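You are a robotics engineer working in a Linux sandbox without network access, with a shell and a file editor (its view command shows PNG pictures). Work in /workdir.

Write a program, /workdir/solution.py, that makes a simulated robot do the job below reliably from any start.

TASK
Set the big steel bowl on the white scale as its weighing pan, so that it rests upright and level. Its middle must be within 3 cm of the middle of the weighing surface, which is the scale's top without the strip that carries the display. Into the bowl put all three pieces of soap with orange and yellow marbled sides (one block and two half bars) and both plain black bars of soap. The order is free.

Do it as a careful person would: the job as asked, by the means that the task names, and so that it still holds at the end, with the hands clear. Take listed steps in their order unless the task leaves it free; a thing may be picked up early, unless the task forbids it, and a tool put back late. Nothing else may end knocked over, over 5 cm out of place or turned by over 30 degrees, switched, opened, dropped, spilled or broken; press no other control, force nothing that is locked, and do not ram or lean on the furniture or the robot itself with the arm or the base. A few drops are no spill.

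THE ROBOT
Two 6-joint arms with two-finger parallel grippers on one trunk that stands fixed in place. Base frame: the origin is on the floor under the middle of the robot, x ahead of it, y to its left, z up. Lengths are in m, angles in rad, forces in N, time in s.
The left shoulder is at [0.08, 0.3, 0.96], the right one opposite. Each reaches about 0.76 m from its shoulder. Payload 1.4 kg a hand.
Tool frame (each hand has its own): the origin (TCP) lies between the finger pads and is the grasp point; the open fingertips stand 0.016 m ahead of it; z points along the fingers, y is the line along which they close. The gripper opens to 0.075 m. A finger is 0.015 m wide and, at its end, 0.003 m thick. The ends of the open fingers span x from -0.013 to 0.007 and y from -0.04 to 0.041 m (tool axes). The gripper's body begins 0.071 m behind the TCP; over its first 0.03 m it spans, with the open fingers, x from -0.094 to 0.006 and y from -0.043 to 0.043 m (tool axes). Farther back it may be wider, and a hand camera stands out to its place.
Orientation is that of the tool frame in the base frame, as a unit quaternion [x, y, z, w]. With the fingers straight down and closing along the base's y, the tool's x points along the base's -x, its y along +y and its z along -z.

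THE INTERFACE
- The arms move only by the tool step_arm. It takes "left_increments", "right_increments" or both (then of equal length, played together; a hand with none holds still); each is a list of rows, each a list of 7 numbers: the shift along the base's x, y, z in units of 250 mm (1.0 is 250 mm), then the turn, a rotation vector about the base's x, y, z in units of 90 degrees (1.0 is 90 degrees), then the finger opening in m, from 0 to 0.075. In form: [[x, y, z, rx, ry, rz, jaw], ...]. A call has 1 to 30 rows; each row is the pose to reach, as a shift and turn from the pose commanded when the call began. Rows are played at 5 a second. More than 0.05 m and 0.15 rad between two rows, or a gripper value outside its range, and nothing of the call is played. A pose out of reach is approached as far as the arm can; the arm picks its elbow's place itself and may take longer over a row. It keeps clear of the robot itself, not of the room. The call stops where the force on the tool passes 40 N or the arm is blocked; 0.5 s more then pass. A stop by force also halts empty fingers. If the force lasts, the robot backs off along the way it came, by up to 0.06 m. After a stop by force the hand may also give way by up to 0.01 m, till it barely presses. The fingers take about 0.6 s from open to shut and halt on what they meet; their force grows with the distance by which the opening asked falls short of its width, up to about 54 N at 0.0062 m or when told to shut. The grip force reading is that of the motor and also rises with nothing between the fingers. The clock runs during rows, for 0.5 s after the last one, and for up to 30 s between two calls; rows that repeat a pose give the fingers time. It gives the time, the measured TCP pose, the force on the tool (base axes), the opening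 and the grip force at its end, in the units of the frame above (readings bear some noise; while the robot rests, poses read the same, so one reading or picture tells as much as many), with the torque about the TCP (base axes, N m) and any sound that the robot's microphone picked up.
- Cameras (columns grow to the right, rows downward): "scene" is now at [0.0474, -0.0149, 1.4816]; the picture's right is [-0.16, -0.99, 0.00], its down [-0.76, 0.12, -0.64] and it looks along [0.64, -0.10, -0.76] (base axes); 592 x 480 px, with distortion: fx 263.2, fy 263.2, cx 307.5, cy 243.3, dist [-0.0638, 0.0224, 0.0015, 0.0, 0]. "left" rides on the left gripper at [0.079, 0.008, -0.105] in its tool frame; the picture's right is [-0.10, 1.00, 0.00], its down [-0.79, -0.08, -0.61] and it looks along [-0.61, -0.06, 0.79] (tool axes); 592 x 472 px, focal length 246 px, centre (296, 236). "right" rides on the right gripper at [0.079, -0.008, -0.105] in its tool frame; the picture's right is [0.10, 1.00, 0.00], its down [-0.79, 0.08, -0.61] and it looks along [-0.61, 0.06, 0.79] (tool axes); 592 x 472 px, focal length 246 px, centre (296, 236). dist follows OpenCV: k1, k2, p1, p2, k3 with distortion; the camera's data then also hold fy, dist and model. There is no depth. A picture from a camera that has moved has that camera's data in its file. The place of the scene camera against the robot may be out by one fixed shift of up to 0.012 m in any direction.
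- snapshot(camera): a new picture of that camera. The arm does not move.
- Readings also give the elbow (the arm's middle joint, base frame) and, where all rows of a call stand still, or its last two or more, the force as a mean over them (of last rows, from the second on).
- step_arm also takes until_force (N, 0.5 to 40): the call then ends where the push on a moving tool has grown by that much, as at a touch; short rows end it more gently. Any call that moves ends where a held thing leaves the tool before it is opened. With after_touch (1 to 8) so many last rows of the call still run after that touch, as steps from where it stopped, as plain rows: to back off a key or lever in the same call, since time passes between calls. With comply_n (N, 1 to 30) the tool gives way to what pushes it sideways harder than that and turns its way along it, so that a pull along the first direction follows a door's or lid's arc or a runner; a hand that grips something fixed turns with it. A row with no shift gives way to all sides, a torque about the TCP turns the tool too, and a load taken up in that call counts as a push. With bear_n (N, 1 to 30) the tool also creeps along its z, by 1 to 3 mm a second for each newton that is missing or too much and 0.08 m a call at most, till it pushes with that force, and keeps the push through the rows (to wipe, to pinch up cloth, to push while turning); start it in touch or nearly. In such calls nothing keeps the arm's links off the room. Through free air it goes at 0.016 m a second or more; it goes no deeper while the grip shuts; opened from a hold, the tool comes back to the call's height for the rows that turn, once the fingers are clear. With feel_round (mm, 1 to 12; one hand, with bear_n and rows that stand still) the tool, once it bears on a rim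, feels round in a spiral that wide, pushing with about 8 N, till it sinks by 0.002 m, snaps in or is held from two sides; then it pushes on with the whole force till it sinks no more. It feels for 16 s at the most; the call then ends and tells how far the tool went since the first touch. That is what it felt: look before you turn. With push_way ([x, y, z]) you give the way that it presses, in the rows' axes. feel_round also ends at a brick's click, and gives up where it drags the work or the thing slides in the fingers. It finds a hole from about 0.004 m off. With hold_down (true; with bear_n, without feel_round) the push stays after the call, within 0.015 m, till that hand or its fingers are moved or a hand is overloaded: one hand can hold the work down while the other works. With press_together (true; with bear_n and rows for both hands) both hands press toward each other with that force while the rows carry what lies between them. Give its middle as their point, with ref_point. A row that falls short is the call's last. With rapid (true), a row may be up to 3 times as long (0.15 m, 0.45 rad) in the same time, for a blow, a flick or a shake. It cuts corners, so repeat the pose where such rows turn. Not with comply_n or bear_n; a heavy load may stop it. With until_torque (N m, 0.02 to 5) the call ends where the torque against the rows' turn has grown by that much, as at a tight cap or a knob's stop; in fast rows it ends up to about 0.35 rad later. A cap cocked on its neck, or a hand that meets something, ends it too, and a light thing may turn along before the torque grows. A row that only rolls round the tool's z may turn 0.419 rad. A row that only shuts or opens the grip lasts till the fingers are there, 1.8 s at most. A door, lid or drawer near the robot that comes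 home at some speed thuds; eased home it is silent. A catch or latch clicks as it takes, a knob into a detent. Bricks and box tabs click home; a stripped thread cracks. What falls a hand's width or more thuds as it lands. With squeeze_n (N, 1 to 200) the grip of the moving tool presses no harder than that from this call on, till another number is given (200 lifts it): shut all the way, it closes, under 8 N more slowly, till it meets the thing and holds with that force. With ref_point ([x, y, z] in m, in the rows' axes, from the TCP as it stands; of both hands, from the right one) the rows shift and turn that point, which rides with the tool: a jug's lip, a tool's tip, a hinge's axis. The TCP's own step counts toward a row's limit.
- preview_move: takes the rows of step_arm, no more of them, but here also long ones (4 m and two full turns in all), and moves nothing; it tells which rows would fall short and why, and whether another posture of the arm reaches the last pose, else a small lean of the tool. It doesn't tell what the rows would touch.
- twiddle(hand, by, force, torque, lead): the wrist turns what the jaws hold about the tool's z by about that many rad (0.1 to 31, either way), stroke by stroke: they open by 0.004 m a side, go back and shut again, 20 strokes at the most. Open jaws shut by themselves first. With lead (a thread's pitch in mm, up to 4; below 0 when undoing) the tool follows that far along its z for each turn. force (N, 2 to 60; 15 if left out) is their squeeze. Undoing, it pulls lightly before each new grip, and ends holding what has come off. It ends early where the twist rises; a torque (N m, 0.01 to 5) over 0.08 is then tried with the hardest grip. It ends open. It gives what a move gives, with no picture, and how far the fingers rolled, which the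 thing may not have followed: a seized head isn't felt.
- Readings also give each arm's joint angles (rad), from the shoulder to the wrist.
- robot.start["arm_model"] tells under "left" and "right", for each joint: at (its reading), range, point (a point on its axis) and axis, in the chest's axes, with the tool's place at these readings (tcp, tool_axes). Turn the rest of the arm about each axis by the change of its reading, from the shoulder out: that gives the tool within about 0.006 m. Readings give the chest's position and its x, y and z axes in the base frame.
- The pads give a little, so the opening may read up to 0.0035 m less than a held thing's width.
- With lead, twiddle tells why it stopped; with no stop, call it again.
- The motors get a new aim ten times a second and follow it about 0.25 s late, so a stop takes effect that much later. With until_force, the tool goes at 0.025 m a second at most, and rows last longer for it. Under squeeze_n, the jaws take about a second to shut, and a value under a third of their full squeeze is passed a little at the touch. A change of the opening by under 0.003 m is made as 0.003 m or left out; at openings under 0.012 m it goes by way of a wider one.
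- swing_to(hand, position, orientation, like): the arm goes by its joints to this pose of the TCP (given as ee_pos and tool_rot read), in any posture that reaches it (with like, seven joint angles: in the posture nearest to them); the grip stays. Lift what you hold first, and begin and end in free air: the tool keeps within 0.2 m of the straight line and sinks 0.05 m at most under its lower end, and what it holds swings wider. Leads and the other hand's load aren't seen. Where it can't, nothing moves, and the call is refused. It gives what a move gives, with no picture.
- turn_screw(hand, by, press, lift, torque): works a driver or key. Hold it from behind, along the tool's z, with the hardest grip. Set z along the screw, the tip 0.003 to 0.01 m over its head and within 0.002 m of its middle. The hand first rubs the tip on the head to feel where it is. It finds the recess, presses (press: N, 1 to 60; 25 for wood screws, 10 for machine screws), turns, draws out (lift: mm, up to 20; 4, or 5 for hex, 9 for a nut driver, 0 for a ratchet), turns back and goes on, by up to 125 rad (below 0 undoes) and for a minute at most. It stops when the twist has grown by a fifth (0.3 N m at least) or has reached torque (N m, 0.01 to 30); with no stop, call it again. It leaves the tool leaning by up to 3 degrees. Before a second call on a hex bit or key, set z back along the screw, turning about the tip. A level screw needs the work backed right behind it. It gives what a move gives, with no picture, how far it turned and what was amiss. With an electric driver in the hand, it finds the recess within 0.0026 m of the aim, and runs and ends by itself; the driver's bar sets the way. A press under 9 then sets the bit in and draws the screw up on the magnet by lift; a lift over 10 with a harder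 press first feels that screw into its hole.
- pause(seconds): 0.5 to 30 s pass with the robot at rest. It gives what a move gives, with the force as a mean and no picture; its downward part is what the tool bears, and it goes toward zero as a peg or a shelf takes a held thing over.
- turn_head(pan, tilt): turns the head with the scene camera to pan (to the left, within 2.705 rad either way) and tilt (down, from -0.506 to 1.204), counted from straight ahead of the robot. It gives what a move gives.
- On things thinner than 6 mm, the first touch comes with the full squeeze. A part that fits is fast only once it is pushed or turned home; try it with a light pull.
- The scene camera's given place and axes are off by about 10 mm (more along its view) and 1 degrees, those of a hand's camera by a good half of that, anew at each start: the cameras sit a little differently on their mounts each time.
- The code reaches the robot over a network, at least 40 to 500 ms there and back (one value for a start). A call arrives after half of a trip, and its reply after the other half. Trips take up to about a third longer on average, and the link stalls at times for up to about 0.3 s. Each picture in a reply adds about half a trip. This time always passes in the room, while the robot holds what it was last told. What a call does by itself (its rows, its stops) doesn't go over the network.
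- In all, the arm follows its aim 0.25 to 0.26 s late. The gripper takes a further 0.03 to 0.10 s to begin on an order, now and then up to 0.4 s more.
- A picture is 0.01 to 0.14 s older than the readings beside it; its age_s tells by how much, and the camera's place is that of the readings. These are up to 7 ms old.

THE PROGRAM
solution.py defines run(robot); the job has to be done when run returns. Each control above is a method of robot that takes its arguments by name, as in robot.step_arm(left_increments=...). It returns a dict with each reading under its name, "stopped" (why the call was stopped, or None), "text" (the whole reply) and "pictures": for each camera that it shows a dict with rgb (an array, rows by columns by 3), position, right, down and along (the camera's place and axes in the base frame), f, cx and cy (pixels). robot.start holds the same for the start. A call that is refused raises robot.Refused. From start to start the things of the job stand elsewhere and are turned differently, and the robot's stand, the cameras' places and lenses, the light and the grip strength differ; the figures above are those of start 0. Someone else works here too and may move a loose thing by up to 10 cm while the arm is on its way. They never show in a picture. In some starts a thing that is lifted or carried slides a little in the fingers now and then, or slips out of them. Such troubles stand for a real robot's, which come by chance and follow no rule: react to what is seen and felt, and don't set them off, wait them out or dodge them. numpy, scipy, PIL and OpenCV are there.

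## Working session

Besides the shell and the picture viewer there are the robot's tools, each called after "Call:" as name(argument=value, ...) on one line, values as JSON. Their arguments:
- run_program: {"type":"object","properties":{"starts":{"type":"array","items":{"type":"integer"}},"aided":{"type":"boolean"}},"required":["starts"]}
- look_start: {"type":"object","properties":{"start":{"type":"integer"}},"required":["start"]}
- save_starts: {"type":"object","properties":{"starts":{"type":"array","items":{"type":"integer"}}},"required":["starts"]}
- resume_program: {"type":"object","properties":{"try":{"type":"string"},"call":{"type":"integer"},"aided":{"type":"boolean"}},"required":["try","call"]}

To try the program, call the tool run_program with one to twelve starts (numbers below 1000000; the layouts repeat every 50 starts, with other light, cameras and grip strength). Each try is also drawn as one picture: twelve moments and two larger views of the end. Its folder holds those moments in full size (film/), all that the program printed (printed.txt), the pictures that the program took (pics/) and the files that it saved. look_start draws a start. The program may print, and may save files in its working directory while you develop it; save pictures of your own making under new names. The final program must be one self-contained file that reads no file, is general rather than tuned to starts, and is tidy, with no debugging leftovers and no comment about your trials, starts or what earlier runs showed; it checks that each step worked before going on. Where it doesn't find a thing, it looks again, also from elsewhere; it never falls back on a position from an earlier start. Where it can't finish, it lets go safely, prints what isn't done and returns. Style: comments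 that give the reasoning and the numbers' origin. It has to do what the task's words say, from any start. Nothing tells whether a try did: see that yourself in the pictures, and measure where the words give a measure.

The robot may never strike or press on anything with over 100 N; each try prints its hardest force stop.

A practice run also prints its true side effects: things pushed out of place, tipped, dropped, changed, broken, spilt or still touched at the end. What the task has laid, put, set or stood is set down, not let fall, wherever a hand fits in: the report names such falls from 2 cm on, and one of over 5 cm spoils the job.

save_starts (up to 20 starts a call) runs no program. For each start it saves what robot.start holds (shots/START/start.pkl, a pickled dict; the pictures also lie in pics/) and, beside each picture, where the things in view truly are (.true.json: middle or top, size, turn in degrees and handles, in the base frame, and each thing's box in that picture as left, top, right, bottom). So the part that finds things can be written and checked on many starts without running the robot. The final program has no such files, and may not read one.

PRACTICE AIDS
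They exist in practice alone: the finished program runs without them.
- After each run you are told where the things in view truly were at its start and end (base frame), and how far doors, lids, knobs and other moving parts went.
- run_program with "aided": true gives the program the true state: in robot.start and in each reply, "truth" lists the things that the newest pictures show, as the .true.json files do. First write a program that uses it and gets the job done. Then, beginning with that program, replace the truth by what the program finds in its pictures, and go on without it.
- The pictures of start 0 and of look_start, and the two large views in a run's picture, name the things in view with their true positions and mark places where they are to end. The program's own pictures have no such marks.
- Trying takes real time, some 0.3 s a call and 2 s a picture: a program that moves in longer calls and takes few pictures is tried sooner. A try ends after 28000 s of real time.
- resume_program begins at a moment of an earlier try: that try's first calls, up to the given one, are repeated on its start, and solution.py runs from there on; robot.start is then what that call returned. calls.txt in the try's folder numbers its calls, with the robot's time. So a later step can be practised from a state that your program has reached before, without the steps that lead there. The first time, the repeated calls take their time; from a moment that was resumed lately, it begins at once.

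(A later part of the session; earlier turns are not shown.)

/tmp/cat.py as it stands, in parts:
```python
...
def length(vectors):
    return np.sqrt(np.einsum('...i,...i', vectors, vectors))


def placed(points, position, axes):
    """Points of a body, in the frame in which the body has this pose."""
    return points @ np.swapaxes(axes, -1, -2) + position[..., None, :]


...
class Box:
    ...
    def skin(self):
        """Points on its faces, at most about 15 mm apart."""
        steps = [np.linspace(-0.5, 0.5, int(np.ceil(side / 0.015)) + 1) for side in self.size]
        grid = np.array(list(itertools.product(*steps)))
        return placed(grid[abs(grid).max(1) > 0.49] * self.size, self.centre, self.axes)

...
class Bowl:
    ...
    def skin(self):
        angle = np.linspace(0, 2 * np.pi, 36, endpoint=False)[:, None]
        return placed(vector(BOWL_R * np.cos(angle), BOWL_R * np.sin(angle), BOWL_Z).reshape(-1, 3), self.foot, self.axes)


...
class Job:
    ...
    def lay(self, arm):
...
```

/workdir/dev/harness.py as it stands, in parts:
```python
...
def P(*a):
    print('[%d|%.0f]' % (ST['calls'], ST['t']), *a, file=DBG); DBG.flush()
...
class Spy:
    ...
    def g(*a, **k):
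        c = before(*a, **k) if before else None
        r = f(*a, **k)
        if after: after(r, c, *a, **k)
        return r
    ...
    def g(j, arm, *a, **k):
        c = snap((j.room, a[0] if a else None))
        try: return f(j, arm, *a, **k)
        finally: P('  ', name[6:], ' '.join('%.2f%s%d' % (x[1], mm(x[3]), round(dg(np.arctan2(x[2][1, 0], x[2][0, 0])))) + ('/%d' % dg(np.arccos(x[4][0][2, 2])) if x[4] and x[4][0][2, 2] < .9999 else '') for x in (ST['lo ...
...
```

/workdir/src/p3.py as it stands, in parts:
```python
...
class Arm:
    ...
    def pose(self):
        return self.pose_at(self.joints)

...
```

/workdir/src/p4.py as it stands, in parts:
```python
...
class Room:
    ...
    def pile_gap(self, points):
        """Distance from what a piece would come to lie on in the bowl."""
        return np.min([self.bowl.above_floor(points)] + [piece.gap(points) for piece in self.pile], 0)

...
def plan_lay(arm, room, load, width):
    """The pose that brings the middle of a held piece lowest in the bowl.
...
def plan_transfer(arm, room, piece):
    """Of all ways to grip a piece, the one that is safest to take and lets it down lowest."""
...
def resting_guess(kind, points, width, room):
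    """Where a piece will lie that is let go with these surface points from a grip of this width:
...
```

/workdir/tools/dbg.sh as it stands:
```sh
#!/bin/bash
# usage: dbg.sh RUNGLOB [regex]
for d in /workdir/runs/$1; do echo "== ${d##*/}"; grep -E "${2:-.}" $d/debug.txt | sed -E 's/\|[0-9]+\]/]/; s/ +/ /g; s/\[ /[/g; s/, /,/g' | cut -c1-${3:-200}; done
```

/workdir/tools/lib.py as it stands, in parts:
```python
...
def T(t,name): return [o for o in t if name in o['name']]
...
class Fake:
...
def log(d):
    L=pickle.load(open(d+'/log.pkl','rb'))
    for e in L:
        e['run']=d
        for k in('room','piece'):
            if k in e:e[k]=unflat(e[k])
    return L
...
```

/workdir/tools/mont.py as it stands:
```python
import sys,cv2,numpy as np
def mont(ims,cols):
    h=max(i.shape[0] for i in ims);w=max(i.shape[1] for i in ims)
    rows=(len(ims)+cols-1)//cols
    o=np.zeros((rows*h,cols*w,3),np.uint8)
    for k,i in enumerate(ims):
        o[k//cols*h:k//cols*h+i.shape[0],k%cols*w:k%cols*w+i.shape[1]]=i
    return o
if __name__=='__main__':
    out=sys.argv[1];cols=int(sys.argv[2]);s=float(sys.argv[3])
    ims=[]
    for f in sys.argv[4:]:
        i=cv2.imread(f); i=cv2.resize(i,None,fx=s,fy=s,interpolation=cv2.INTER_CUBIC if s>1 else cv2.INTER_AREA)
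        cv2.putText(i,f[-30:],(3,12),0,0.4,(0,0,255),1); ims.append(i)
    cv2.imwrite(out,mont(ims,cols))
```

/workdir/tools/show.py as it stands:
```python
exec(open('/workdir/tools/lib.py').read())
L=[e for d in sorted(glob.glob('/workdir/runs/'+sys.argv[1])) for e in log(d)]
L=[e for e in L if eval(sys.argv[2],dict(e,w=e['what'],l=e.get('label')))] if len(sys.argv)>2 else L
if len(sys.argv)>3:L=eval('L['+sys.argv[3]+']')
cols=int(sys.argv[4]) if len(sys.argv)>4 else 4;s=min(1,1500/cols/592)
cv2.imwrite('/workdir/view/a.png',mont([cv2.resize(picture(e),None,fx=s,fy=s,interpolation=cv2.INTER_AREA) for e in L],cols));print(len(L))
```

```bash
cd /workdir; tools/dbg.sh 024_start37 "SETBACK|SURVEY|truth|GRIP|piece|DROP|took" 230 | cut -c1-230
```

```text
== 024_start37
[4] SURVEY pan [596 -71 878] yaw 0.2 front -114 pile 0 bowl [-13 -274 -18] lack[-21,143,874]93/27 lack[-21,143,900]93/27 half[-66,290,879]72/37 half[-66,290,916]72/37 ed b[-86,419,904]69/88
[4] truth steb[599,-350,922](175,0) kit [612,-80,878](90,None) marh[546,210,916](-90,0) marh[545,209,879](-90,0) marb[524,337,904](-47,0) tarr[590,67,900](-90,0) tarr[586,61,873](-90,0)
[9] SETBACK the bowl is not where it was seen ['set_bowl','sight_bowl','accept'] [[250,500,1098],[560,-477,1036]]
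[13] SURVEY pile 0 bowl [45 -316 -18] lack[-21,143,874]93/27 lack[-21,143,900]93/27 half[-66,290,879]72/37 half[-66,290,916]72/37 ed b[-86,419,904]69/88
[13] truth steb[656,-393,922](175,0) kit [612,-80,878](90,None) marh[546,210,916](-90,0) marh[545,209,879](-90,0) marb[524,337,904](-47,0) tarr[590,67,900](-90,0) tarr[586,61,873](-90,0)
[24] took 14
[25] peek took ('ste',[654,-392,925],174.0,3)
[49] SURVEY pile 0 bowl [-11 14 0] lack[-21,144,874]93/27 lack[-21,144,900]93/27 half[-66,290,879]72/37 half[-66,290,916]72/37 ed b[-86,419,904]69/88
[49] truth steb[601,-68,940](-166,0) kit [612,-80,878](90,None) marh[546,210,916](-90,0) marh[545,209,879](-90,0) marb[524,337,904](-47,0) tarr[590,67,900](-90,0) tarr[586,61,873](-90,0)
[49] GRIP marbled block rel [-1 -2 30] p[509 347 934] head -109 tilt 15 bank 1 w 35 63 at [-86 419 904] 69 0.0 back [-0.061 -0.137 0.989] cost 0.043
[53] piece 0.78[-5 -1 1]-2 0.59[-4 -6 -2]-1 err [-14 12 -9] [-0.4 3.6 0.2]
[56] piece 0.76[0 -1 0]0 err [-14 13 -10] [-0.3 3.9 0.1]
[58] piece 0.71[0 2 0]2 err [-14 11 -11] [-0.1 4.4 -0. ]
[63] took 35
[64] peek took ('mar',[524,338,905],-46.0,1)
[66] DROP at [-58 355 1005]
[68] SETBACK the load slipped out of the fingers ['transfer','lay','travel','_dropplay','play'] [[529,283,1036],[252,-501,1105]]
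[73] SURVEY pile 0 bowl [-11 14 0] lack[-21,144,874]93/27 lack[-21,144,900]93/27 half[-66,290,879]72/37 half[-66,290,916]72/37 ed b[-64,441,878]103/35
[73] truth steb[601,-68,940](-166,0) kit [612,-80,878](90,None) marh[546,210,916](-90,0) marh[545,209,879](-90,0) marb[546,358,880](15,90) tarr[590,67,900](-90,0) tarr[586,61,873](-90,0)
[73] GRIP marbled block rel [-6 24 8] p[526 395 885] head -76 tilt 42 bank 11 w 42 70 at [-64 441 878] 103 0.0 back [-0.258 0.359 0.897] cost 0.072
[76] piece 0.43[-1 -35 -7]-1 0.68[-5 15 11]10/58 0.68[1 10 6]7/43 err [-16 34 -2] [-1.8 2.8 0.8]
[79] piece 0.55[2 -4 -7]2 err [-16 35 2] [-1.9 2.9 0.6]
[81] piece 0.44[0 3 5]-1 err [-17 34 -1] [-2. 3.2 0.5]
[88] took 35
[89] peek took ('mar',[544,357,880],14.0,90)
[123] SURVEY pile 1 bowl [-17 14 0] lack[-21,146,874]93/27 lack[-21,146,900]93/27 half[-66,290,879]72/37 half[-66,290,916]72/37
[123] GRIP marbled half bar rel [-8 -24 4] p[522 195 920] head 64 tilt 40 bank -4 w 22 50 at [-66 290 916] 72 0.0 back [-0.231 -0.345 0.91 ] cost 0.071
[126] piece 0.74[-3 -1 -2]0 err [-13 20 -7] [1.4 3.6 0.4]
[130] piece 0.72[1 2 0]0 err [-13 19 -6] [1.5 3.4 0.6]
[133] piece 0.72[1 3 1]0 err [-13 17 -7] [1.5 3.5 0.6]
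[138] took 22
[139] peek took ('mar',[548,209,917],-97.0,5)
[140] DROP at [-60 302 949]
[142] SETBACK the load slipped out of the fingers ['transfer','pick','lift','move','_dropplay','play'] [[528,208,954],[252,-501,1105]]
[146] SURVEY pile 1 bowl [-17 15 0] lack[-21,146,874]93/27 lack[-21,146,900]93/27 half[-67,291,878]70/37 half[-17,297,879]70/22L
[146] truth steb[595,-67,940](-158,0) kit [612,-80,878](90,None) marh[577,198,895](-75,52) marh[543,210,879](-90,0) marb[580,-116,923](97,70) tarr[590,68,900](-90,0) tarr[586,61,873](-90,0)
[146] GRIP marbled half bar rel [5 30 11] p[584 257 889] head 43 tilt 33 bank -29 w 37 65 at [-17 297 879] 70 28.6 back [-0.374 0.302 0.877] cost 0.129
[149] piece 0.93[-18 -24 7]7/29 0.95[-8 4 15]-4/28 0.93[-9 -2 9]-11/31 err [-16 9 -8] [0. 2.5 0.4]
[149] GRIP marbled half bar rel [-14 -22 12] p[545 184 906] head 66 tilt 40 bank -28 w 37 51 at [-37 277 894] 70 28.7 back [-0.518 -0.179 0.837] cost 0.110
[151] piece 0.59[6 8 -2]7/26 err [-17 7 -11] [1.3 3.1 -0.1]
[154] piece 0.59[2 4 -6]1/23 err [-16 8 -9] [1.4 3.3 -0.1]
[157] piece 0.57[-1 17 8]-5/24 err [-14 -4 -18] [1.4 3.8 -0.6]
[161] piece 0.49[6 -2 -6]3/26 err [-16 2 -14] [1.3 3.6 -0.3]
[170] SETBACK the fingers shut to 0 mm instead of 37 mm ['transfer','pick','take'] [[540,187,900],[252,-501,1105]]
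[174] SURVEY pile 1 bowl [-17 14 0] lack[-21,146,874]93/27 lack[-21,146,900]93/27 half[-94,300,878]62/37 half[-28,272,879]113/22L
[174] truth steb[595,-67,940](-158,0) kit [612,-80,878](90,None) marh[580,193,881](-45,43) marh[516,218,879](-96,0) marb[580,-116,923](97,70) tarr[590,68,900](-90,0) tarr[586,61,873](-90,0)
[174] GRIP marbled half bar rel [-9 6 11] p[559 208 889] head -47 tilt 30 bank 28 w 37 51 at [-28 272 879] 113 28.6 back [-0.47 -0.099 0.877] cost 0.116
[178] piece 0.72[12 -26 -31]0/24 0.72[19 -20 -32]0/25 0.71[10 -7 -27]1/42 err [-17 11 -8] [0.5 2.8 -0.2]
[178] GRIP marbled half bar rel [-10 29 8] p[564 221 862] head -42 tilt 52 bank -25 w 22 36 at [-22 262 854] 120 42.6 back [0.049 0.503 0.863] cost 0.387
[180] piece 0.63[-2 -10 4]-1/44 err [-12 14 -16] [-0.5 3.6 0.2]
[186] piece 0.49[0 -10 -4]-1/45 err [-10 18 -15] [-0.7 3.3 0.2]
[192] piece 0.55[20 -16 0]2/45 err [-30 32 -15] [-0.7 3.5 0. ]
[202] SETBACK something is in the hand's way ['transfer','pick','approach'] [[567,213,880],[252,-501,1105]]
[206] SURVEY pile 1 bowl [-16 14 0] lack[-21,144,874]93/27 lack[-21,144,900]93/27 half[-97,300,878]68/37 half[-47,272,871]107/22
[206] truth steb[595,-67,940](-158,0) kit [612,-80,878](90,None) marh[560,194,871](-73,90) marh[513,219,879](-92,0) marb[580,-116,923](97,70) tarr[590,68,900](-90,0) tarr[586,61,873](-90,0)
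[206] GRIP black bar rel [-2 30 10] p[573 104 911] head -80 tilt 50 bank 4 w 58 75 at [-21 144 900] 93 0.0 back [-0.159 0.558 0.815] cost 0.099
[210] piece 0.66[-5 4 2]-2 0.75[-2 3 4]-4/49 0.72[-3 -4 -2]-10/73 err [-15 7 -9] [0. 3.3 0.7]
[213] piece 0.64[0 0 -1]-1 err [-15 6 -8] [-0.1 3.3 0.6]
[219] piece 0.69[0 -3 2]0 err [-15 7 -10] [0.1 3.5 0.5]
[225] took 60
[226] peek took ('tar',[595,66,901],-85.0,1)
[232] SETBACK the bowl is not where it was seen ['transfer','lay','sight_bowl','accept'] [[506,-11,1056],[252,-501,1105]]
[249] SURVEY pile 1 bowl [-10 -102 -5] lack[-17,140,874]96/27 lack[-17,140,900]96/27 half[-97,300,878]68/37 half[-47,274,871]105/22
[249] truth steb[600,-195,934](-161,18) kit [612,-80,878](90,None) marh[560,194,871](-73,90) marh[513,219,879](-92,0) marb[597,-194,890](82,86) tarr[595,60,900](-84,0) tarr[586,61,873](-90,0)
[262] took 15
[263] peek took ('ste',[597,-196,934],-160.0,19)
[306] SURVEY pile 1 bowl [-11 9 0] lack[-19,142,874]92/27 lack[-19,142,900]92/27 half[-97,300,878]68/37 half[-47,272,871]107/22
[306] GRIP black bar rel [-1 29 13] p[576 100 913] head -77 tilt 49 bank 0 w 58 75 at [-19 142 900] 92 0.0 back [-0.123 0.521 0.844] cost 0.088
[310] piece 0.69[2 3 1]3 err [-19 13 -6] [-0.1 3.1 1.1]
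[314] piece 0.71[-3 2 1]0 err [-17 12 -7] [-0.1 3.3 0.9]
[316] piece 0.71[0 0 3]1 err [-17 14 -9] [-0.1 3.4 1.2]
[322] took 60
[323] peek took ('tar',[597,62,901],-77.0,0)
[327] DROP at [-23 91 995]
[329] SETBACK the load slipped out of the fingers ['transfer','lay','travel','_dropplay','play'] [[560,38,1022],[250,-500,1105]]
[333] SURVEY pile 1 bowl [7 -54 0] lack[-22,143,874]93/27 half[-97,300,878]68/37 lack[-13,80,874]155/27 half[-47,274,871]105/22
[333] truth steb[618,-135,940](-171,0) marh[560,194,871](-73,90) marh[513,219,879](-92,0) marb[613,-147,898](67,90) tarr[577,1,898](-27,8) tarr[587,62,873](-89,0)
[350] took 14
[351] peek took ('ste',[615,-133,941],-170.0,1)
[393] SURVEY pile 1 bowl [-27 -12 0] lack[-25,145,874]90/27 half[-99,298,878]69/37 half[-50,268,871]104/22 lack[-83,92,919]175/27L
[404] took 15
[405] peek took ('ste',[584,-91,941],-175.0,0)
[436] SURVEY pile 1 bowl [-11 7 0] lack[-18,160,874]97/27 half[-95,303,878]67/37 half[-45,277,871]105/22 lack[-17,109,886]178/27L
[436] GRIP black bar rel [-85 -3 11] p[493 36 896] head -25 tilt 67 bank 30 w 58 75 at [-17 109 886] 178 28.6 back [-0.617 -0.262 0.742] cost 0.520
[440] piece 0.78[14 63 -14]7/16 0.88[47 25 -22]-5/23 0.55[-9 7 3]4/52 err [-21 12 1] [2.7 -0.5 -0.2]
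[440] GRIP black bar rel [-26 0 14] p[564 99 881] head -2 tilt 53 bank -19 w 58 75 at [-5 170 867] 0 23.5 back [-0.057 0.326 0.944] cost 0.249
[442] piece 0.42[3 -7 14]-1/25 err [-29 20 -13] [2.6 1.6 -0.6]
[444] piece 0.43[-22 2 10]-4/22 err [-30 19 -14] [2.2 2. -1. ]
[444] SETBACK the black bar is not where it was seen ['transfer','pick','sight_piece','accept'] [[562,120,936],[251,-502,1103]]
[448] SURVEY pile 1 bowl [-12 8 0] lack[-21,158,874]94/27 half[-96,301,878]68/37 lack[-115,845,903]49/58L half[-46,273,871]107/22
[448] truth steb[600,-75,940](-174,0) marh[560,194,871](-73,90) marh[513,219,879](-92,0) marb[596,-85,898](63,90) tarr[578,25,900](1,40) tarr[587,76,873](-87,0)
[448] GRIP marbled half bar rel [-9 -24 5] p[490 207 883] head 68 tilt 40 bank -1 w 22 50 at [-96 301 878] 68 0.0 back [-0.168 -0.369 0.914] cost 0.068
[451] piece 1.02[-10 -6 2]-2 1.02[-1 -2 2]0 1.02[-1 -2 2]0 err [-23 14 -4] [1.6 2.9 -1.7]
[451] GRIP marbled half bar rel [-10 -23 4] p[480 202 883] head 66 tilt 40 bank 0 w 22 50 at [-105 296 878] 66 0.0 back [-0.163 -0.374 0.913] cost 0.067
[453] piece 0.96[-1 1 1]1 err [-21 15 -6] [1.7 3. -0.5]
[455] piece 0.93[-1 0 0]0 err [-20 16 -6] [1.6 3.1 -0.1]
[458] piece 0.83[0 1 0]0 err [-20 16 -6] [1.3 3.2 -0. ]
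[461] took 21
[462] peek took ('mar',[513,219,879],-92.0,0)
[493] SURVEY pile 2 bowl [-12 7 0] lack[-21,159,874]95/27 half[-48,274,871]107/22 lack[-6,109,874]178/27
[493] GRIP marbled half bar rel [-8 24 9] p[540 228 880] head 97 tilt 40 bank -1 w 37 65 at [-48 274 871] 107 0.0 back [-0.209 0.437 0.875] cost 0.086
[496] piece 0.90[-7 2 -6]0 0.98[1 -4 -18]-3/9 0.97[8 -4 -29]3/11 err [-9 11 -8] [-0.7 3.6 0.2]
[499] piece 0.90[2 4 -6]1 err [-9 7 -7] [-0.8 3.5 0.2]
[502] piece 0.91[-3 -3 2]-1 err [-7 10 -8] [-0.7 3.7 0.4]
[506] took 35
[507] peek took ('mar',[562,195,872],-69.0,90)
[508] DROP at [-61 275 887]
[546] SURVEY pile 3 bowl [-11 5 0] lack[-19,159,874]97/27 lack[-17,109,886]178/27L
[546] GRIP black bar rel [-30 -1 5] p[549 37 890] head -22 tilt 65 bank 30 w 58 75 at [-17 109 886] 178 28.6 back [-0.562 -0.319 0.763] cost 0.774
[550] piece 0.81[-20 -8 14]5/40 0.81[-5 -5 9]-1/50 0.67[24 -17 -13]6/41 err [-10 13 -12] [2.5 2.4 0.1]
[550] GRIP black bar rel [-32 53 46] p[525 84 947] head -57 tilt 78 bank 60 w 27 55 at [-39 102 901] 1 50.0 back [-0.622 0.651 0.435] cost 0.156
[552] piece 0.81[8 3 2]-2/49 err [-12 7 -14] [2.3 2.7 0.1]
[555] piece 0.65[-1 0 0]0/48 err [-12 7 -14] [2.1 2.8 0.1]
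[558] piece 0.64[-4 -4 -3]-1/48 err [-8 7 -15] [2.2 2.9 -0.6]
[562] SETBACK the fingers shut to 0 mm instead of 27 mm ['transfer','pick','take'] [[528,83,949],[251,-502,1103]]
[567] SURVEY pile 3 bowl [22 -28 0] lack[-21,160,874]95/27 lack[-26,104,901]174/27L
[567] truth steb[634,-109,940](-165,0) kit [612,-80,878](90,None) marh[620,-143,933](-62,31) marh[641,-88,901](-179,0) marb[631,-119,898](72,90) tarr[578,26,900](1,40) tarr[587,76,873](-87,0)
[576] took 16
[577] peek took ('ste',[628,-106,941],-162.0,1)
[623] SURVEY pile 3 bowl [-11 3 0] lack[-21,160,874]94/27 lack[-18,106,886]177/27L
[623] GRIP black bar rel [21 -10 17] p[599 25 903] head -18 tilt 55 bank 35 w 58 75 at [-18 106 886] 177 28.6 back [-0.553 -0.364 0.749] cost 0.740
[627] piece 1.03[-20 -3 5]4/35 1.04[-6 1 6]0/35 0.78[4 -1 -4]-1/47 err [-19 20 -14] [2.2 2.5 0.5]
[627] GRIP black bar rel [-78 -4 5] p[479 29 897] head -21 tilt 61 bank 27 w 58 75 at [-39 103 892] 1 35.5 back [-0.564 -0.256 0.785] cost 0.446
[629] piece 0.76[-2 2 6]-1/39 err [-18 16 -14] [2.7 1.8 0. ]
[632] piece 0.76[-4 2 5]-1/39 err [-20 15 -17] [2.7 2.1 -0.2]
[635] piece 0.95[-2 -9 1]-11/38 err [-18 23 -18] [2.8 2. -0.2]
[639] piece 0.91[6 -8 -1]-8/37 err [-17 28 -19] [2.7 2.2 -0.1]
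[642] piece 0.82[4 -11 -2]-8/37 err [-14 33 -18] [2.5 2. -0.1]
[649] SETBACK the fingers shut to 0 mm instead of 58 mm ['transfer','pick','take'] [[493,63,909],[251,-499,1106]]
[653] SURVEY pile 3 bowl [6 -85 0] lack[-20,173,874]96/27 lack[-25,112,901]179/27L
[653] truth steb[616,-189,936](-174,21) kit [612,-80,878](90,None) marh[609,-222,917](-86,54) marh[626,-159,905](174,20) marb[610,-185,892](75,81) tarr[594,32,892](2,43) tarr[589,91,873](-85,0)
[667] took 14
[668] peek took ('ste',[614,-189,936],-173.0,20)
[718] SURVEY pile 3 bowl [-13 3 0] lack[-19,171,874]95/27 lack[0,115,874]2/27
[718] GRIP black bar rel [-3 25 11] p[574 126 884] head -78 tilt 42 bank 6 w 58 75 at [-19 171 874] 95 0.0 back [-0.167 0.377 0.911] cost 0.119
[722] piece 0.89[-12 -4 -1]-1 0.89[1 -2 0]0 0.80[0 -2 -2]-2/73 err [-28 16 -7] [-0.2 3.2 1. ]
[722] GRIP black bar rel [-2 25 11] p[562 124 884] head -79 tilt 41 bank 6 w 58 75 at [-32 170 874] 95 0.0 back [-0.164 0.382 0.91 ] cost 0.118
[724] piece 0.83[-1 -1 -2]0 err [-27 15 -7] [-0. 3.4 0.7]
[727] piece 0.79[-1 -1 0]-1 err [-26 15 -7] [-0. 3.3 0.6]
[730] piece 0.72[0 -1 -1]1 err [-25 15 -6] [0.1 3.3 0.5]
[734] took 58
[735] peek took ('tar',[591,93,874],-80.0,2)
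[738] DROP at [-52 221 951]
[740] SETBACK the load slipped out of the fingers ['transfer','lay','travel','_dropplay','play'] [[540,171,973],[252,-499,1105]]
[744] SURVEY pile 3 bowl [-12 1 0] lack[-36,230,874]111/27 lack[-15,122,874]8/27
[744] truth steb[600,-79,940](-171,0) marh[591,-116,934](-80,35) marh[609,-61,901](177,0) marb[595,-91,898](67,90) tarr[594,41,873](6,0) tarr[572,149,875](-68,2)
[744] GRIP black bar rel [-9 23 8] p[551 183 881] head -68 tilt 40 bank 0 w 58 75 at [-36 230 874] 111 0.0 back [-0.1 0.252 0.963] cost 0.094
[748] piece 0.85[-6 0 7]1 0.85[-1 6 6]2 0.83[2 -1 1]5/57 err [-18 19 -3] [-0.9 0.8 0.9]
[751] piece 0.81[-2 -3 0]0 err [-16 21 -4] [-1.1 1.3 1. ]
[754] piece 0.78[-1 0 0]1 err [-15 21 -5] [-0.9 1.6 1. ]
[758] took 58
[759] peek took ('tar',[573,149,875],-68.0,2)
[792] SURVEY pile 4 bowl [-12 1 0] lack[-15,122,874]8/27
[792] GRIP black bar rel [-92 -14 10] p[489 38 883] head -87 tilt 42 bank 9 w 58 75 at [-15 122 874] 8 0.0 back [-0.602 -0.136 0.787] cost 0.534
[796] piece 0.80[-8 -2 -8]-2 0.91[-1 1 3]2/22 0.89[1 3 1]-1/54 err [-11 17 -13] [1.5 3.4 0.4]
[796] GRIP black bar rel [-79 -9 7] p[492 39 881] head -92 tilt 40 bank 14 w 58 72 at [-25 119 874] 6 0.0 back [-0.626 -0.059 0.778] cost 0.524
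[798] piece 0.92[6 2 -2]1 err [-15 14 -12] [1.3 3. 0. ]
[801] piece 0.94[2 0 -4]0 err [-15 14 -11] [1.1 3.1 -0.2]
[803] piece 0.92[2 1 -2]0 err [-15 13 -12] [1.1 3.1 -0.1]
[810] SETBACK the fingers shut to 0 mm instead of 58 mm ['transfer','pick','take'] [[501,28,886],[252,-499,1105]]
[815] SURVEY pile 4 bowl [-4 -10 0] lack[-14,123,874]8/27
[815] truth steb[608,-91,940](-169,0) marh[604,-130,935](-91,5) marh[617,-72,901](178,0) marb[603,-103,898](68,90) tarr[594,41,873](6,0) tarr[570,-84,942](-36,40)
[815] GRIP black bar rel [-88 -13 10] p[493 39 884] head -95 tilt 41 bank 9 w 58 72 at [-14 123 874] 8 0.0 back [-0.635 -0.159 0.756] cost 0.492
[819] piece 0.89[-19 10 -12]-4 0.96[7 7 -23]-7/9 0.91[10 3 -12]-1 err [0 15 -12] [7.4 4.4 -0.1]
[822] piece 0.97[6 -3 2]2 err [-1 14 -15] [7.3 3.9 0.7]
[825] piece 0.97[1 3 -4]0 err [-1 13 -17] [8. 4. 0.7]
[829] SETBACK the fingers shut to 0 mm instead of 58 mm ['transfer','pick','take'] [[496,39,886],[252,-499,1105]]
[834] SURVEY pile 4 bowl [-4 -10 0] lack[-14,122,874]8/27
[834] truth steb[608,-91,940](-169,0) marh[604,-130,935](-91,5) marh[617,-72,901](178,0) marb[603,-103,898](68,90) tarr[594,41,873](6,0) tarr[570,-84,942](-36,40)
[834] GRIP black bar rel [-79 -12 8] p[502 40 882] head -87 tilt 42 bank 14 w 58 75 at [-14 122 874] 8 0.0 back [-0.63 -0.084 0.772] cost 0.491
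[838] piece 0.91[-16 -24 10]-8 1.02[7 1 -8]-2/17 0.99[-4 -1 -1]-1/3 err [-14 27 -2] [2.7 1.7 -5.3]
[838] GRIP black bar rel [-44 0 4] p[537 51 878] head -12 tilt 58 bank -15 w 58 75 at [-14 122 874] 0 0.0 back [-0.555 0.363 0.749] cost 0.457
[841] piece 0.58[2 6 18]-12 err [-18 29 -15] [2.9 -1.5 -3. ]
[845] piece 0.66[-3 5 1]11 err [-18 27 -13] [2. -2.4 -2. ]
[848] piece 0.83[2 -5 2]-12 err [-18 34 -14] [2.1 -1.8 -1.1]
[851] piece 0.71[3 6 -1]13 err [-21 28 -13] [1.7 -2. -0.8]
[856] piece 0.90[-4 2 5]1 err [-20 29 -15] [1.9 -1.8 -0.5]
[867] took 64
[868] peek took ('tar',[611,25,875],0.0,3)
[903] SURVEY pile 5 bowl [25 -38 0] 
[903] truth steb[631,-118,940](175,0) marh[619,-153,935](-105,1) marb[624,-128,898](52,90) tarr[658,-155,949](10,49) tarr[599,-92,940](-38,38)
[914] took 16
[915] peek took ('ste',[632,-116,941],174.0,1)
[966] SURVEY pile 5 bowl [-20 11 0] 
[966] truth steb[590,-70,940](178,0) marh[578,-105,935](-102,2) marb[583,-80,898](55,90) tarr[617,-105,948](14,50) tarr[556,-46,940](-35,41)
```

```bash
cd /workdir; tools/dbg.sh "024_start3[48]" "SETBACK|DROP" 150;  tools/dbg.sh 024_start26 "SETBACK|DROP|truth" 230 | head -14
```

```text
== 024_start34
[171] DROP at [-54 257 978]
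[173] SETBACK the load slipped out of the fingers ['transfer','lay','travel','_dropplay','play'] [[532,108,990],[252,-502,1107]]
[242] SETBACK the load slipped out of the fingers ['transfer','pick','lift','move','_dropplay','play'] [[573,0,972],[252,-502,1107]]
[331] SETBACK the load slipped out of the fingers ['transfer','lay','travel','_dropplay','play'] [[545,67,950],[253,-502,1106]]
== 024_start38
[165] DROP at [-45 235 993]
[167] SETBACK the load slipped out of the fingers ['transfer','lay','travel','_dropplay','play'] [[488,203,1003],[251,-500,1105]]
[243] DROP at [-16 188 948]
[245] SETBACK the load slipped out of the fingers ['transfer','lay','travel','_dropplay','play'] [[542,184,974],[251,-500,1105]]
[273] SETBACK the fingers shut to 0 mm instead of 58 mm ['transfer','pick','take'] [[516,206,914],[251,-500,1105]]
[281] SETBACK the black bar is not where it was seen ['transfer','pick','sight_piece','accept'] [[408,772,1005],[251,-500,1105]]
[290] SETBACK the black bar is not where it was seen ['transfer','pick','sight_piece','accept'] [[356,757,972],[251,-500,1105]]
== 024_start26
[4] truth steb[640,-260,922](-90,0) kit [612,-30,878](90,None) marh[546,260,916](-90,0) marh[545,259,879](-90,0) marb[546,368,904](145,0) tarr[590,117,900](-90,0) tarr[586,111,873](-90,0)
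[62] truth steb[610,-25,940](-90,0) kit [612,-30,878](90,None) marh[546,260,916](-90,0) marh[545,259,879](-90,0) marb[546,368,904](145,0) tarr[590,117,900](-90,0) tarr[586,111,873](-90,0)
[81] DROP at [-42 267 1048]
[83] SETBACK the load slipped out of the fingers ['transfer','lay','travel','_dropplay','play'] [[543,256,1079],[251,-499,1105]]
[93] truth steb[610,-25,940](-90,0) kit [612,-30,878](90,None) marh[360,329,11](2,90) marh[509,268,871](-101,90) marb[572,275,882](173,90) tarr[590,117,900](-90,0) tarr[586,111,873](-90,0)
[166] DROP at [-78 297 907]
[168] SETBACK the load slipped out of the fingers ['transfer','pick','lift','move','_dropplay','play'] [[515,250,917],[251,-499,1105]]
[178] truth steb[605,-23,940](-90,0) marh[360,329,11](2,90) marh[534,269,871](-110,90) marb[605,-34,898](-96,90) tarr[590,117,900](-90,0) tarr[586,111,873](-90,0)
[246] SETBACK something is in the hand's way ['transfer','pick','approach'] [[564,155,923],[251,-499,1105]]
[257] truth steb[605,-23,940](-90,0) marh[360,329,11](2,90) marh[626,8,911](149,126) marb[605,-34,898](-96,90) tarr[578,116,900](-79,0) tarr[586,111,873](-90,0)
[333] SETBACK the load slipped out of the fingers ['transfer','pick','lift','move','_dropplay','play'] [[542,171,914],[251,-499,1105]]
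[344] truth steb[604,-24,940](-90,0) marh[360,329,11](2,90) marh[626,8,911](148,126) marb[605,-34,898](-96,90) tarr[583,-58,930](-27,22) tarr[550,140,874](-76,1)
[406] SETBACK other soap was taken for the marbled half bar ['transfer','pick','sight_piece'] [[602,192,953],[251,-499,1105]]
```

```bash
cd /workdir; python tools/show.py 024_start37 "w=='sight_piece' and (70<call<82 or 145<call<195)" : 4
```

```text
12
```

View /workdir/view/a.png

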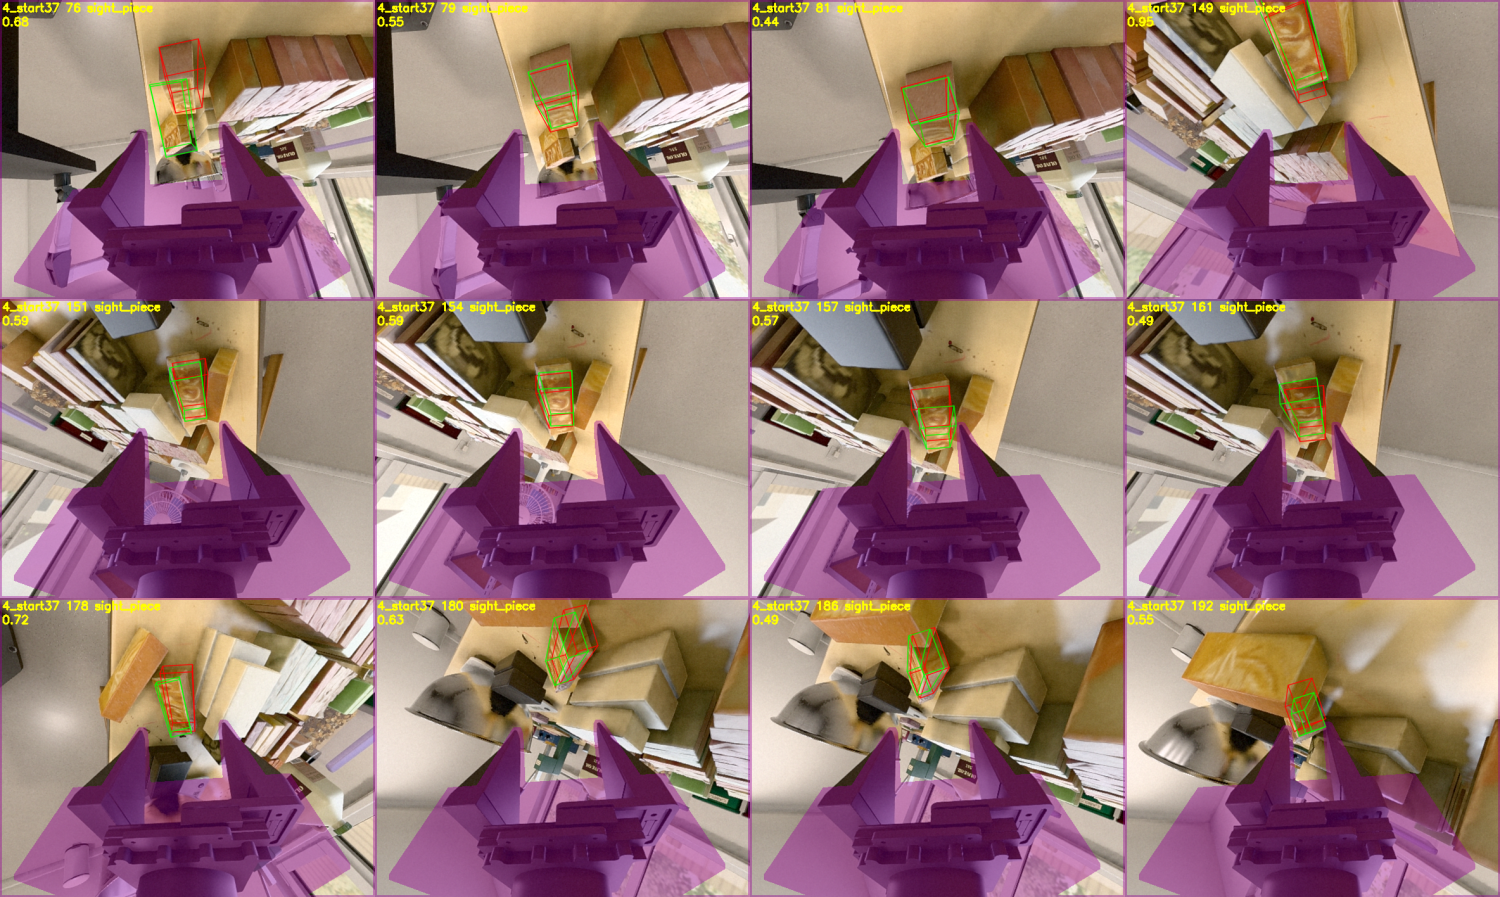

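```bash
cd /workdir; cat > /tmp/c6.py <<'E'
import os;os.environ['OMP_NUM_THREADS']='1'
exec(open('/workdir/tools/lib.py').read())
from multiprocessing import Pool
K={'B':'marbled block','h':'marbled half bar','k':'black bar'}
def work(a):
    run,order=a
    L=log('/workdir/runs/'+run);room=[e for e in L if e['what']=='survey' and 'label' not in e and length(e['room'].bowl.foot-e['room'].pan)<.03][0]['room']
    job=Job(Fake(0));arm=job.left;arm.errors[6:8]=(room.pan-T(L[0]['truth'],'pan')[0]['top'])[:2];out=[]
    for c in order:
        piece=max((p for p in room.pieces if p.kind==K[c]),key=lambda p:p.top);g=plan_transfer(arm,room,piece);room.pieces.remove(piece)
        load=(piece.skin()-g.position)@g.axes;lay=plan_lay(arm,room,load,g.width);P=placed(load,*lay.pose());r=resting_guess(piece.kind,P,g.width,room)
        ax=np.linalg.svd(P-P.mean(0))[2][0]
        out.append('%s z%3.0f>%3.0f t%2.0f i%2.0f c%3.0f'%(c,1e3*(P[:,2].mean()-room.bowl.foot[2]),1e3*(r.centre[2]-room.bowl.foot[2]),1e3*room.pile_gap(P).min(),np.degrees(np.arcsin(abs(ax[2]))),1e3*(g.cost-lay.cost)));room.pile.append(r)
    return order,run[-2:],'%.0f'%(1e3*T(L[0]['truth'],'pan')[0]['top'][0]),' | '.join(out)
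with Pool(2) as P:
    for r in P.map(work,[(r,o) for o in('Bhhkk','hhBkk','kkhhB') for r in('023_start34','023_start36','021_start28','020_start23','020_start19')]):print(*r)
E
time python /tmp/c6.py; for d in runs/02[0-4]*; do grep -m1 truth $d/debug.txt | grep -o "kit *\[[0-9]*,[-0-9]*"; done | sort | uniq -c
```

```text
Bhhkk 34 612 B z 65> 25 t 1 i51 c-14 | h z 83> 42 t21 i11 c -2 | h z 81> 32 t12 i11 c -4 | k z 73> 59 t-0 i 2 c 26 | k z 87> 86 t 0 i 2 c 35
Bhhkk 36 562 B z 47> 24 t 1 i32 c-12 | h z 66> 32 t 0 i 0 c  5 | h z 66> 29 t 1 i 2 c  0 | k z 67> 59 t 0 i 3 c 21 | k z 86> 86 t 0 i 0 c 28
Bhhkk 28 562 B z 42> 21 t 2 i21 c-15 | h z 60> 32 t 0 i 4 c -9 | h z 53> 29 t 0 i10 c -8 | k z 62> 52 t 0 i 1 c 20 | k z 79> 79 t 0 i 0 c 27
Bhhkk 23 562 B z 44> 21 t-0 i37 c-14 | h z 58> 31 t 1 i 3 c -4 | h z 57> 32 t 1 i 3 c -7 | k z 64> 52 t 0 i 1 c 17 | k z 79> 79 t 0 i 0 c 23
Bhhkk 19 562 B z 45> 21 t-0 i36 c -3 | h z 58> 30 t 1 i 4 c -9 | h z 59> 29 t 3 i 5 c -8 | k z 65> 52 t 0 i 4 c 20 | k z 79> 79 t 0 i 0 c 26
hhBkk 34 612 h z 79> 22 t45 i11 c -5 | h z 82> 24 t18 i11 c -2 | B z 74> 60 t 0 i20 c -5 | k z 91> 91 t 0 i 0 c 26 | k z119>118 t 0 i 2 c 35
hhBkk 36 562 h z 64> 22 t12 i 1 c -1 | h z 61> 24 t 2 i54 c -4 | B z 68> 62 t 0 i 7 c-15 | k z 93> 57 t 0 i 0 c 15 | k z 96> 96 t 0 i 0 c 27
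hhBkk 28 562 h z 44> 22 t 7 i 8 c-13 | h z 48> 24 t 0 i 9 c -9 | B z 66> 58 t-0 i11 c-14 | k z 89> 89 t 0 i 0 c 12 | k z 96> 56 t 8 i 5 c 43
hhBkk 23 562 h z 41> 22 t 0 i25 c  0 | h z 64> 59 t 3 i 1 c -6 | B z 66> 58 t 0 i11 c-14 | k z 89> 89 t 0 i 0 c 19 | k z 89> 54 t 0 i 0 c 24
hhBkk 19 562 h z 39> 22 t 0 i20 c-12 | h z 61> 25 t 0 i 5 c -8 | B z 52> 39 t 0 i35 c -0 | k z 62> 57 t 0 i 7 c 20 | k z 84> 85 t 0 i 0 c 26
kkhhB 34 612 k z 64> 19 t 6 i52 c163 | k z 63> 46 t 1 i16 c312 | h z 96> 39 t12 i53 c -4 | h z 93> 78 t12 i13 c -2 | B z 81> 77 t 4 i 0 c-11
kkhhB 36 562 k z 60> 18 t 9 i54 c 83 | k z 63> 46 t 0 i52 c226 | h z 84> 34 t 1 i 7 c -0 | h z 80> 40 t 7 i12 c-10 | B z 81> 81 t 0 i 1 c-14
kkhhB 28 562 k z 54> 19 t 0 i51 c 38 | k z 54> 46 t 0 i33 c154 | h z 60> 31 t 2 i 2 c-10 | h z 71> 52 t 5 i 1 c -8 | B z 78> 77 t 0 i 2 c-14
kkhhB 23 562 k z 54> 18 t 0 i52 c 46 | k z 57> 46 t 0 i27 c157 | h z 64> 41 t 1 i 5 c -5 | h z 80> 78 t 3 i 4 c -7 | B z 79> 77 t 0 i 2 c-14
kkhhB 19 562 k z 53> 18 t 0 i53 c 40 | k z 56> 45 t 0 i29 c156 | h z 58> 39 t 0 i 7 c-11 | h z 77> 77 t 0 i 0 c-21 | B z 73> 80 t 0 i38 c-13
      1 kit [512,-130
      1 kit [512,-30
      2 kit [512,-80
      4 kit [562,-130
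      4 kit [562,-30
      9 kit [562,-80
      2 kit [612,-130
      3 kit [612,-30
      3 kit [612,-80
real	1m20.679s
user	2m34.115s
sys	0m0.577s
```

```bash
cd /workdir; cat > /tmp/c7.py <<'E'
import glob,re
for d in sorted(glob.glob('/workdir/runs/019*')+glob.glob('/workdir/runs/02*')):
    g=None;sc=[]
    for l in open(d+'/debug.txt'):
        if 'SURVEY' in l:g=None;sc=[]
        if 'GRIP' in l:g=l
        if ' piece ' in l:sc.append(l.split('piece ')[1][:4])
        if g and('took' in l or 'SETBACK' in l):
            m=re.search(r'\[(\d+)\|.*GRIP (.*) rel .*head (\S+) tilt (\S+) bank (\S+) w (\d+) (\d+) at (\[.*\]) (\d+) (\S+) back.*cost (\S+)',g)
            if m and(float(m[10])>3 or float(m[11])>.135 or 'SETBACK' in l):print(d[-11:].replace('start',''),m[1],m[2][-8:],'w',m[6],m[7],re.sub(' +',' ',m[8]),'lean',m[10][:-2],'bank',m[5],'cost',m[11],' '.join(sc),'->',l.split(']',1)[1].strip()[:32].replace('SETBACK',''))
            g=None
E
python /tmp/c7.py
```

```text
021_26 173 half bar w 37 65 [-71 194 901] lean 59 bank -0 cost 0.069 0.40 0.96 0.96 0.95 -> took 38
021_26 269 lack bar w 58 75 [-22 139 874] lean 0 bank 4 cost 0.136 0.93 0.95 0.99 -> took 58
022_31 99 ed block w 42 70 [ 2 445 882] lean 28 bank 28 cost 0.064 0.57 0.45 ->  other soap was taken for
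022_31 114 ed block w 42 70 [ 2 443 886] lean 28 bank -29 cost 0.072 0.58 0.85 0.81 0.80 ->  something is in the hand
022_31 326 ed block w 35 63 [ -1 442 912] lean 27 bank 28 cost 0.083 0.72 0.49 ->  other soap was taken for
022_31 335 ed block w 42 70 [ -1 442 872] lean 27 bank -12 cost 0.293 0.70 0.26 ->  other soap was taken for
022_31 344 ed block w 42 70 [ 1 441 870] lean 26 bank -11 cost 0.298 0.75 0.29 ->  other soap was taken for
022_31 354 ed block w 35 63 [ 3 441 862] lean 18 bank 3 cost 0.234 0.63 0.58 ->  other soap was taken for
022_31 363 ed block w 42 56 [ 3 443 869] lean 25 bank -10 cost 0.276 0.73 0.32 ->  other soap was taken for
022_31 372 ed block w 35 63 [ 5 439 866] lean 18 bank -3 cost 0.213 0.70 0.39 ->  other soap was taken for
022_31 381 ed block w 42 70 [ 1 430 879] lean 26 bank -11 cost 0.225 0.69 0.36 ->  other soap was taken for
022_32 221 half bar w 22 50 [-50 278 878] lean 0 bank 15 cost 0.089 0.75 0.62 0.58 0.60 ->  the fingers shut to 39 m
023_26 64 ed block w 35 63 [-65 395 904] lean 0 bank 0 cost 0.062 0.86 0.79 0.83 0.85 ->  the fingers shut to 0 mm
023_26 133 half bar w 22 50 [-67 287 916] lean 0 bank -4 cost 0.067 0.75 ->  the marbled half bar is 
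023_34 298 half bar w 22 36 [-15 448 900] lean 42 bank 19 cost 0.538 0.81 0.45 ->  other soap was taken for
023_34 393 half bar w 22 50 [ 3 467 903] lean 30 bank -3 cost 0.091 0.65 0.61 0.78 ->  something is in the hand
023_34 427 half bar w 22 50 [ 2 469 904] lean 30 bank -2 cost 0.096 0.66 0.63 0.80 ->  something is in the hand
023_34 461 half bar w 22 50 [ 7 470 896] lean 35 bank 0 cost 0.093 0.68 0.75 0.82 ->  something is in the hand
023_36 52 ed block w 35 63 [-64 460 904] lean 0 bank 0 cost 0.039 0.85 ->  the marbled block is not
024_26 228 lack bar w 58 75 [-20 143 900] lean 0 bank 2 cost 0.089 0.80 0.70 0.71 ->  something is in the hand
024_26 398 half bar w 37 65 [ 15 220 902] lean 42 bank 4 cost 0.114 0.75 0.76 0.79 0.44 ->  other soap was taken for
024_26 427 half bar w 37 51 [ 16 453 885] lean 44 bank 43 cost 0.113 0.46 0.50 ->  other soap was taken for
024_26 451 half bar w 37 65 [ 21 477 888] lean 47 bank 11 cost 0.125 0.40 0.60 0.43 ->  other soap was taken for
024_26 476 half bar w 22 50 [135 591 912] lean 30 bank 2 cost 0.224 0.82 0.80 0.55 ->  other soap was taken for
024_26 533 half bar w 37 65 [142 571 902] lean 30 bank 3 cost 0.241 0.75 0.72 0.62 0.53 ->  other soap was taken for
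024_37 149 half bar w 37 51 [-37 277 894] lean 28 bank -28 cost 0.110 0.93 0.59 0.59 0.57 0.49 ->  the fingers shut to 0 mm
024_37 178 half bar w 22 36 [-22 262 854] lean 42 bank -25 cost 0.387 0.72 0.63 0.49 0.55 ->  something is in the hand
024_37 440 lack bar w 58 75 [ -5 170 867] lean 23 bank -19 cost 0.249 0.78 0.42 0.43 ->  the black bar is not whe
024_37 550 lack bar w 27 55 [-39 102 901] lean 50 bank 60 cost 0.156 0.81 0.81 0.65 0.64 ->  the fingers shut to 0 mm
024_37 627 lack bar w 58 75 [-39 103 892] lean 35 bank 27 cost 0.446 1.03 0.76 0.76 0.95 0.91 0.82 ->  the fingers shut to 0 mm
024_37 796 lack bar w 58 72 [-25 119 874] lean 0 bank 14 cost 0.524 0.80 0.92 0.94 0.92 ->  the fingers shut to 0 mm
024_37 815 lack bar w 58 72 [-14 123 874] lean 0 bank 9 cost 0.492 0.89 0.97 0.97 ->  the fingers shut to 0 mm
024_37 838 lack bar w 58 75 [-14 122 874] lean 0 bank -15 cost 0.457 0.91 0.58 0.66 0.83 0.71 0.90 -> took 64
024_38 259 lack bar w 58 75 [-32 200 899] lean 9 bank 5 cost 0.116 0.45 0.60 0.55 0.55 ->  the fingers shut to 0 mm
024_38 278 lack bar w 27 55 [-80 805 912] lean 67 bank 0 cost 0.068 0.36 ->  the black bar is not whe
024_38 288 lack bar w 58 75 [-144 772 874] lean 0 bank -0 cost 0.063 0.37 0.34 ->  the black bar is not whe
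```

```bash
cd /workdir; tools/dbg.sh 024_start26 "^\[2[2-5][0-9]\|" 200; tools/dbg.sh 024_start38 "^\[2[4-8][0-9]\|" 250; python tools/show.py "024_start[23][68]" "w=='sight_piece' and ((run[-2:]=='26' and 228<call<246) or (run[-2:]=='38' and 250<call<274))" : 4
```

```text
== 024_start26
[228] SURVEY pile 2 bowl [-8 8 0] lack[-20,143,874]94/27 lack[-20,143,900]94/27
[228] GRIP black bar rel [-2 25 9] p[574 146 909] head -78 tilt 51 bank 2 w 58 75 at [-20 143 900] 94 0.0 back [-0.123 0.438 0.89 ] cost 0.089
[232] piece 0.80[6 7 2]-4 err [-20 6 6] [0.8 -3.5 0.6]
[236] move miss [16 -1 9] lead [0 -1 3] slack -31
[237] piece 0.70[3 0 4]2 err [-21 6 2] [0.9 -3.6 0.4]
[241] piece 0.71[-3 -1 -2]-3 err [-18 7 6] [0.5 -4.3 0.6]
[246] move miss [10 -2 1] lead [0 -2 0] slack -30
[246] SETBACK something is in the hand's way ['transfer','pick','approach'] [[564,155,923],[251,-499,1105]]
[257] SURVEY pile 2 bowl [-9 9 0] lack[-30,147,874]105/27 lack[-30,147,900]105/27
[257] truth steb[605,-23,940](-90,0) marh[360,329,11](2,90) marh[626,8,911](149,126) marb[605,-34,898](-96,90) tarr[578,116,900](-79,0) tarr[586,111,873](-90,0)
[257] GRIP black bar rel [-7 24 7] p[559 148 908] head -75 tilt 47 bank 0 w 58 75 at [-30 147 900] 105 0.0 back [-0.098 0.36 0.928] cost 0.081
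== 024_start38
[240] took 61
[241] peek took ('tar',[549,118,901],-90.0,1)
[241] lift [4 32 40] from edge 103
[242] move miss [3 1 7] lead [3 -1 3] slack 18
[242] LAY p[11 37 98] head -77 tilt 54 bank 23 mid [23 37 80] back [-0.106 0.16 0.981] cost 0.094
[243] DROP at [-16 188 948]
[245] SETBACK the load slipped out of the fingers ['transfer','lay','travel','_dropplay','play'] [[542,184,974],[251,-500,1105]]
[255] SURVEY pile 3 bowl [3 1 0] lack[-21,130,874]89/27
[255] truth steb[564,-30,940](9,0) marh[548,-74,916](-158,31) marh[562,-17,929](143,91) marb[562,-22,901](-104,90) tarr[559,180,892](-134,21) tarr[538,111,873](-91,0)
[255] GRIP black bar rel [0 25 10] p[527 142 883] head -78 tilt 47 bank 5 w 58 75 at [-21 130 874] 89 0.0 back [-0.166 0.369 0.914] cost 0.138
[259] piece 0.45[-13 12 -10]-2 0.61[1 37 10]0/9 0.49[15 26 -5]4 err [-26 27 -5] [-0.6 3.7 1.6]
[259] GRIP black bar rel [1 23 15] p[517 209 914] head -81 tilt 31 bank 5 w 58 75 at [-32 200 899] 87 9.1 back [-0.119 0.247 0.962] cost 0.116
[261] piece 0.60[1 -4 6]-1/9 err [-27 35 -6] [-0.8 2.9 3.1]
[263] piece 0.55[1 5 1]-1/10 err [-28 33 -5] [-0.2 2.9 3.5]
[265] piece 0.55[4 3 -2]-2/9 err [-31 31 -3] [-0.2 2.6 3.2]
[271] move miss [0 -1 -5] lead [1 -10 -27] slack 29
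[273] SETBACK the fingers shut to 0 mm instead of 58 mm ['transfer','pick','take'] [[516,206,914],[251,-500,1105]]
[278] SURVEY pile 3 bowl [3 2 0] lack[-15,130,874]87/27 lack[-80,805,912]17/58L
[278] truth steb[564,-30,940](9,0) marh[548,-74,915](-158,31) marh[562,-17,929](143,91) marb[562,-22,901](-104,90) tarr[600,178,890](-140,20) tarr[544,101,873](-93,0)
[278] GRIP black bar rel [-4 -1 29] p[464 790 941] head 17 tilt 53 bank 0 w 27 55 at [-80 805 912] 17 67.6 back [-0.82 -0.251 0.515] cost 0.068
[281] piece 0.36[-28 -2 -23]-9/67 err [-27 26 -2] [-4.7 -1.5 2.9]
[281] SETBACK the black bar is not where it was seen ['transfer','pick','sight_piece','accept'] [[408,772,1005],[251,-500,1105]]
[285] SURVEY pile 3 bowl [3 2 0] lack[-15,130,874]87/27 lack[-115,785,912]20/58L
[285] truth steb[564,-30,940](9,0) marh[548,-74,915](-158,31) marh[562,-17,929](143,91) marb[562,-22,901](-104,90) tarr[600,178,890](-140,20) tarr[544,101,873](-93,0)
[285] GRIP black bar rel [-4 -2 29] p[429 769 941] head 21 tilt 53 bank 0 w 27 55 at [-115 785 912] 20 67.6 back [-0.803 -0.301 0.515] cost 0.071
[288] piece 0.37[-3 -1 -23]-8/71 0.51[-33 -29 -24]-10 0.40[7 3 -6]0 err [21 59 10] [-4.5 -2. 2.9]
[288] GRIP black bar rel [-25 0 8] p[379 757 881] head 1 tilt 40 bank -0 w 58 75 at [-144 772 874] 0 0.0 back [-0.41 -0.006 0.912] cost 0.063
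7
```

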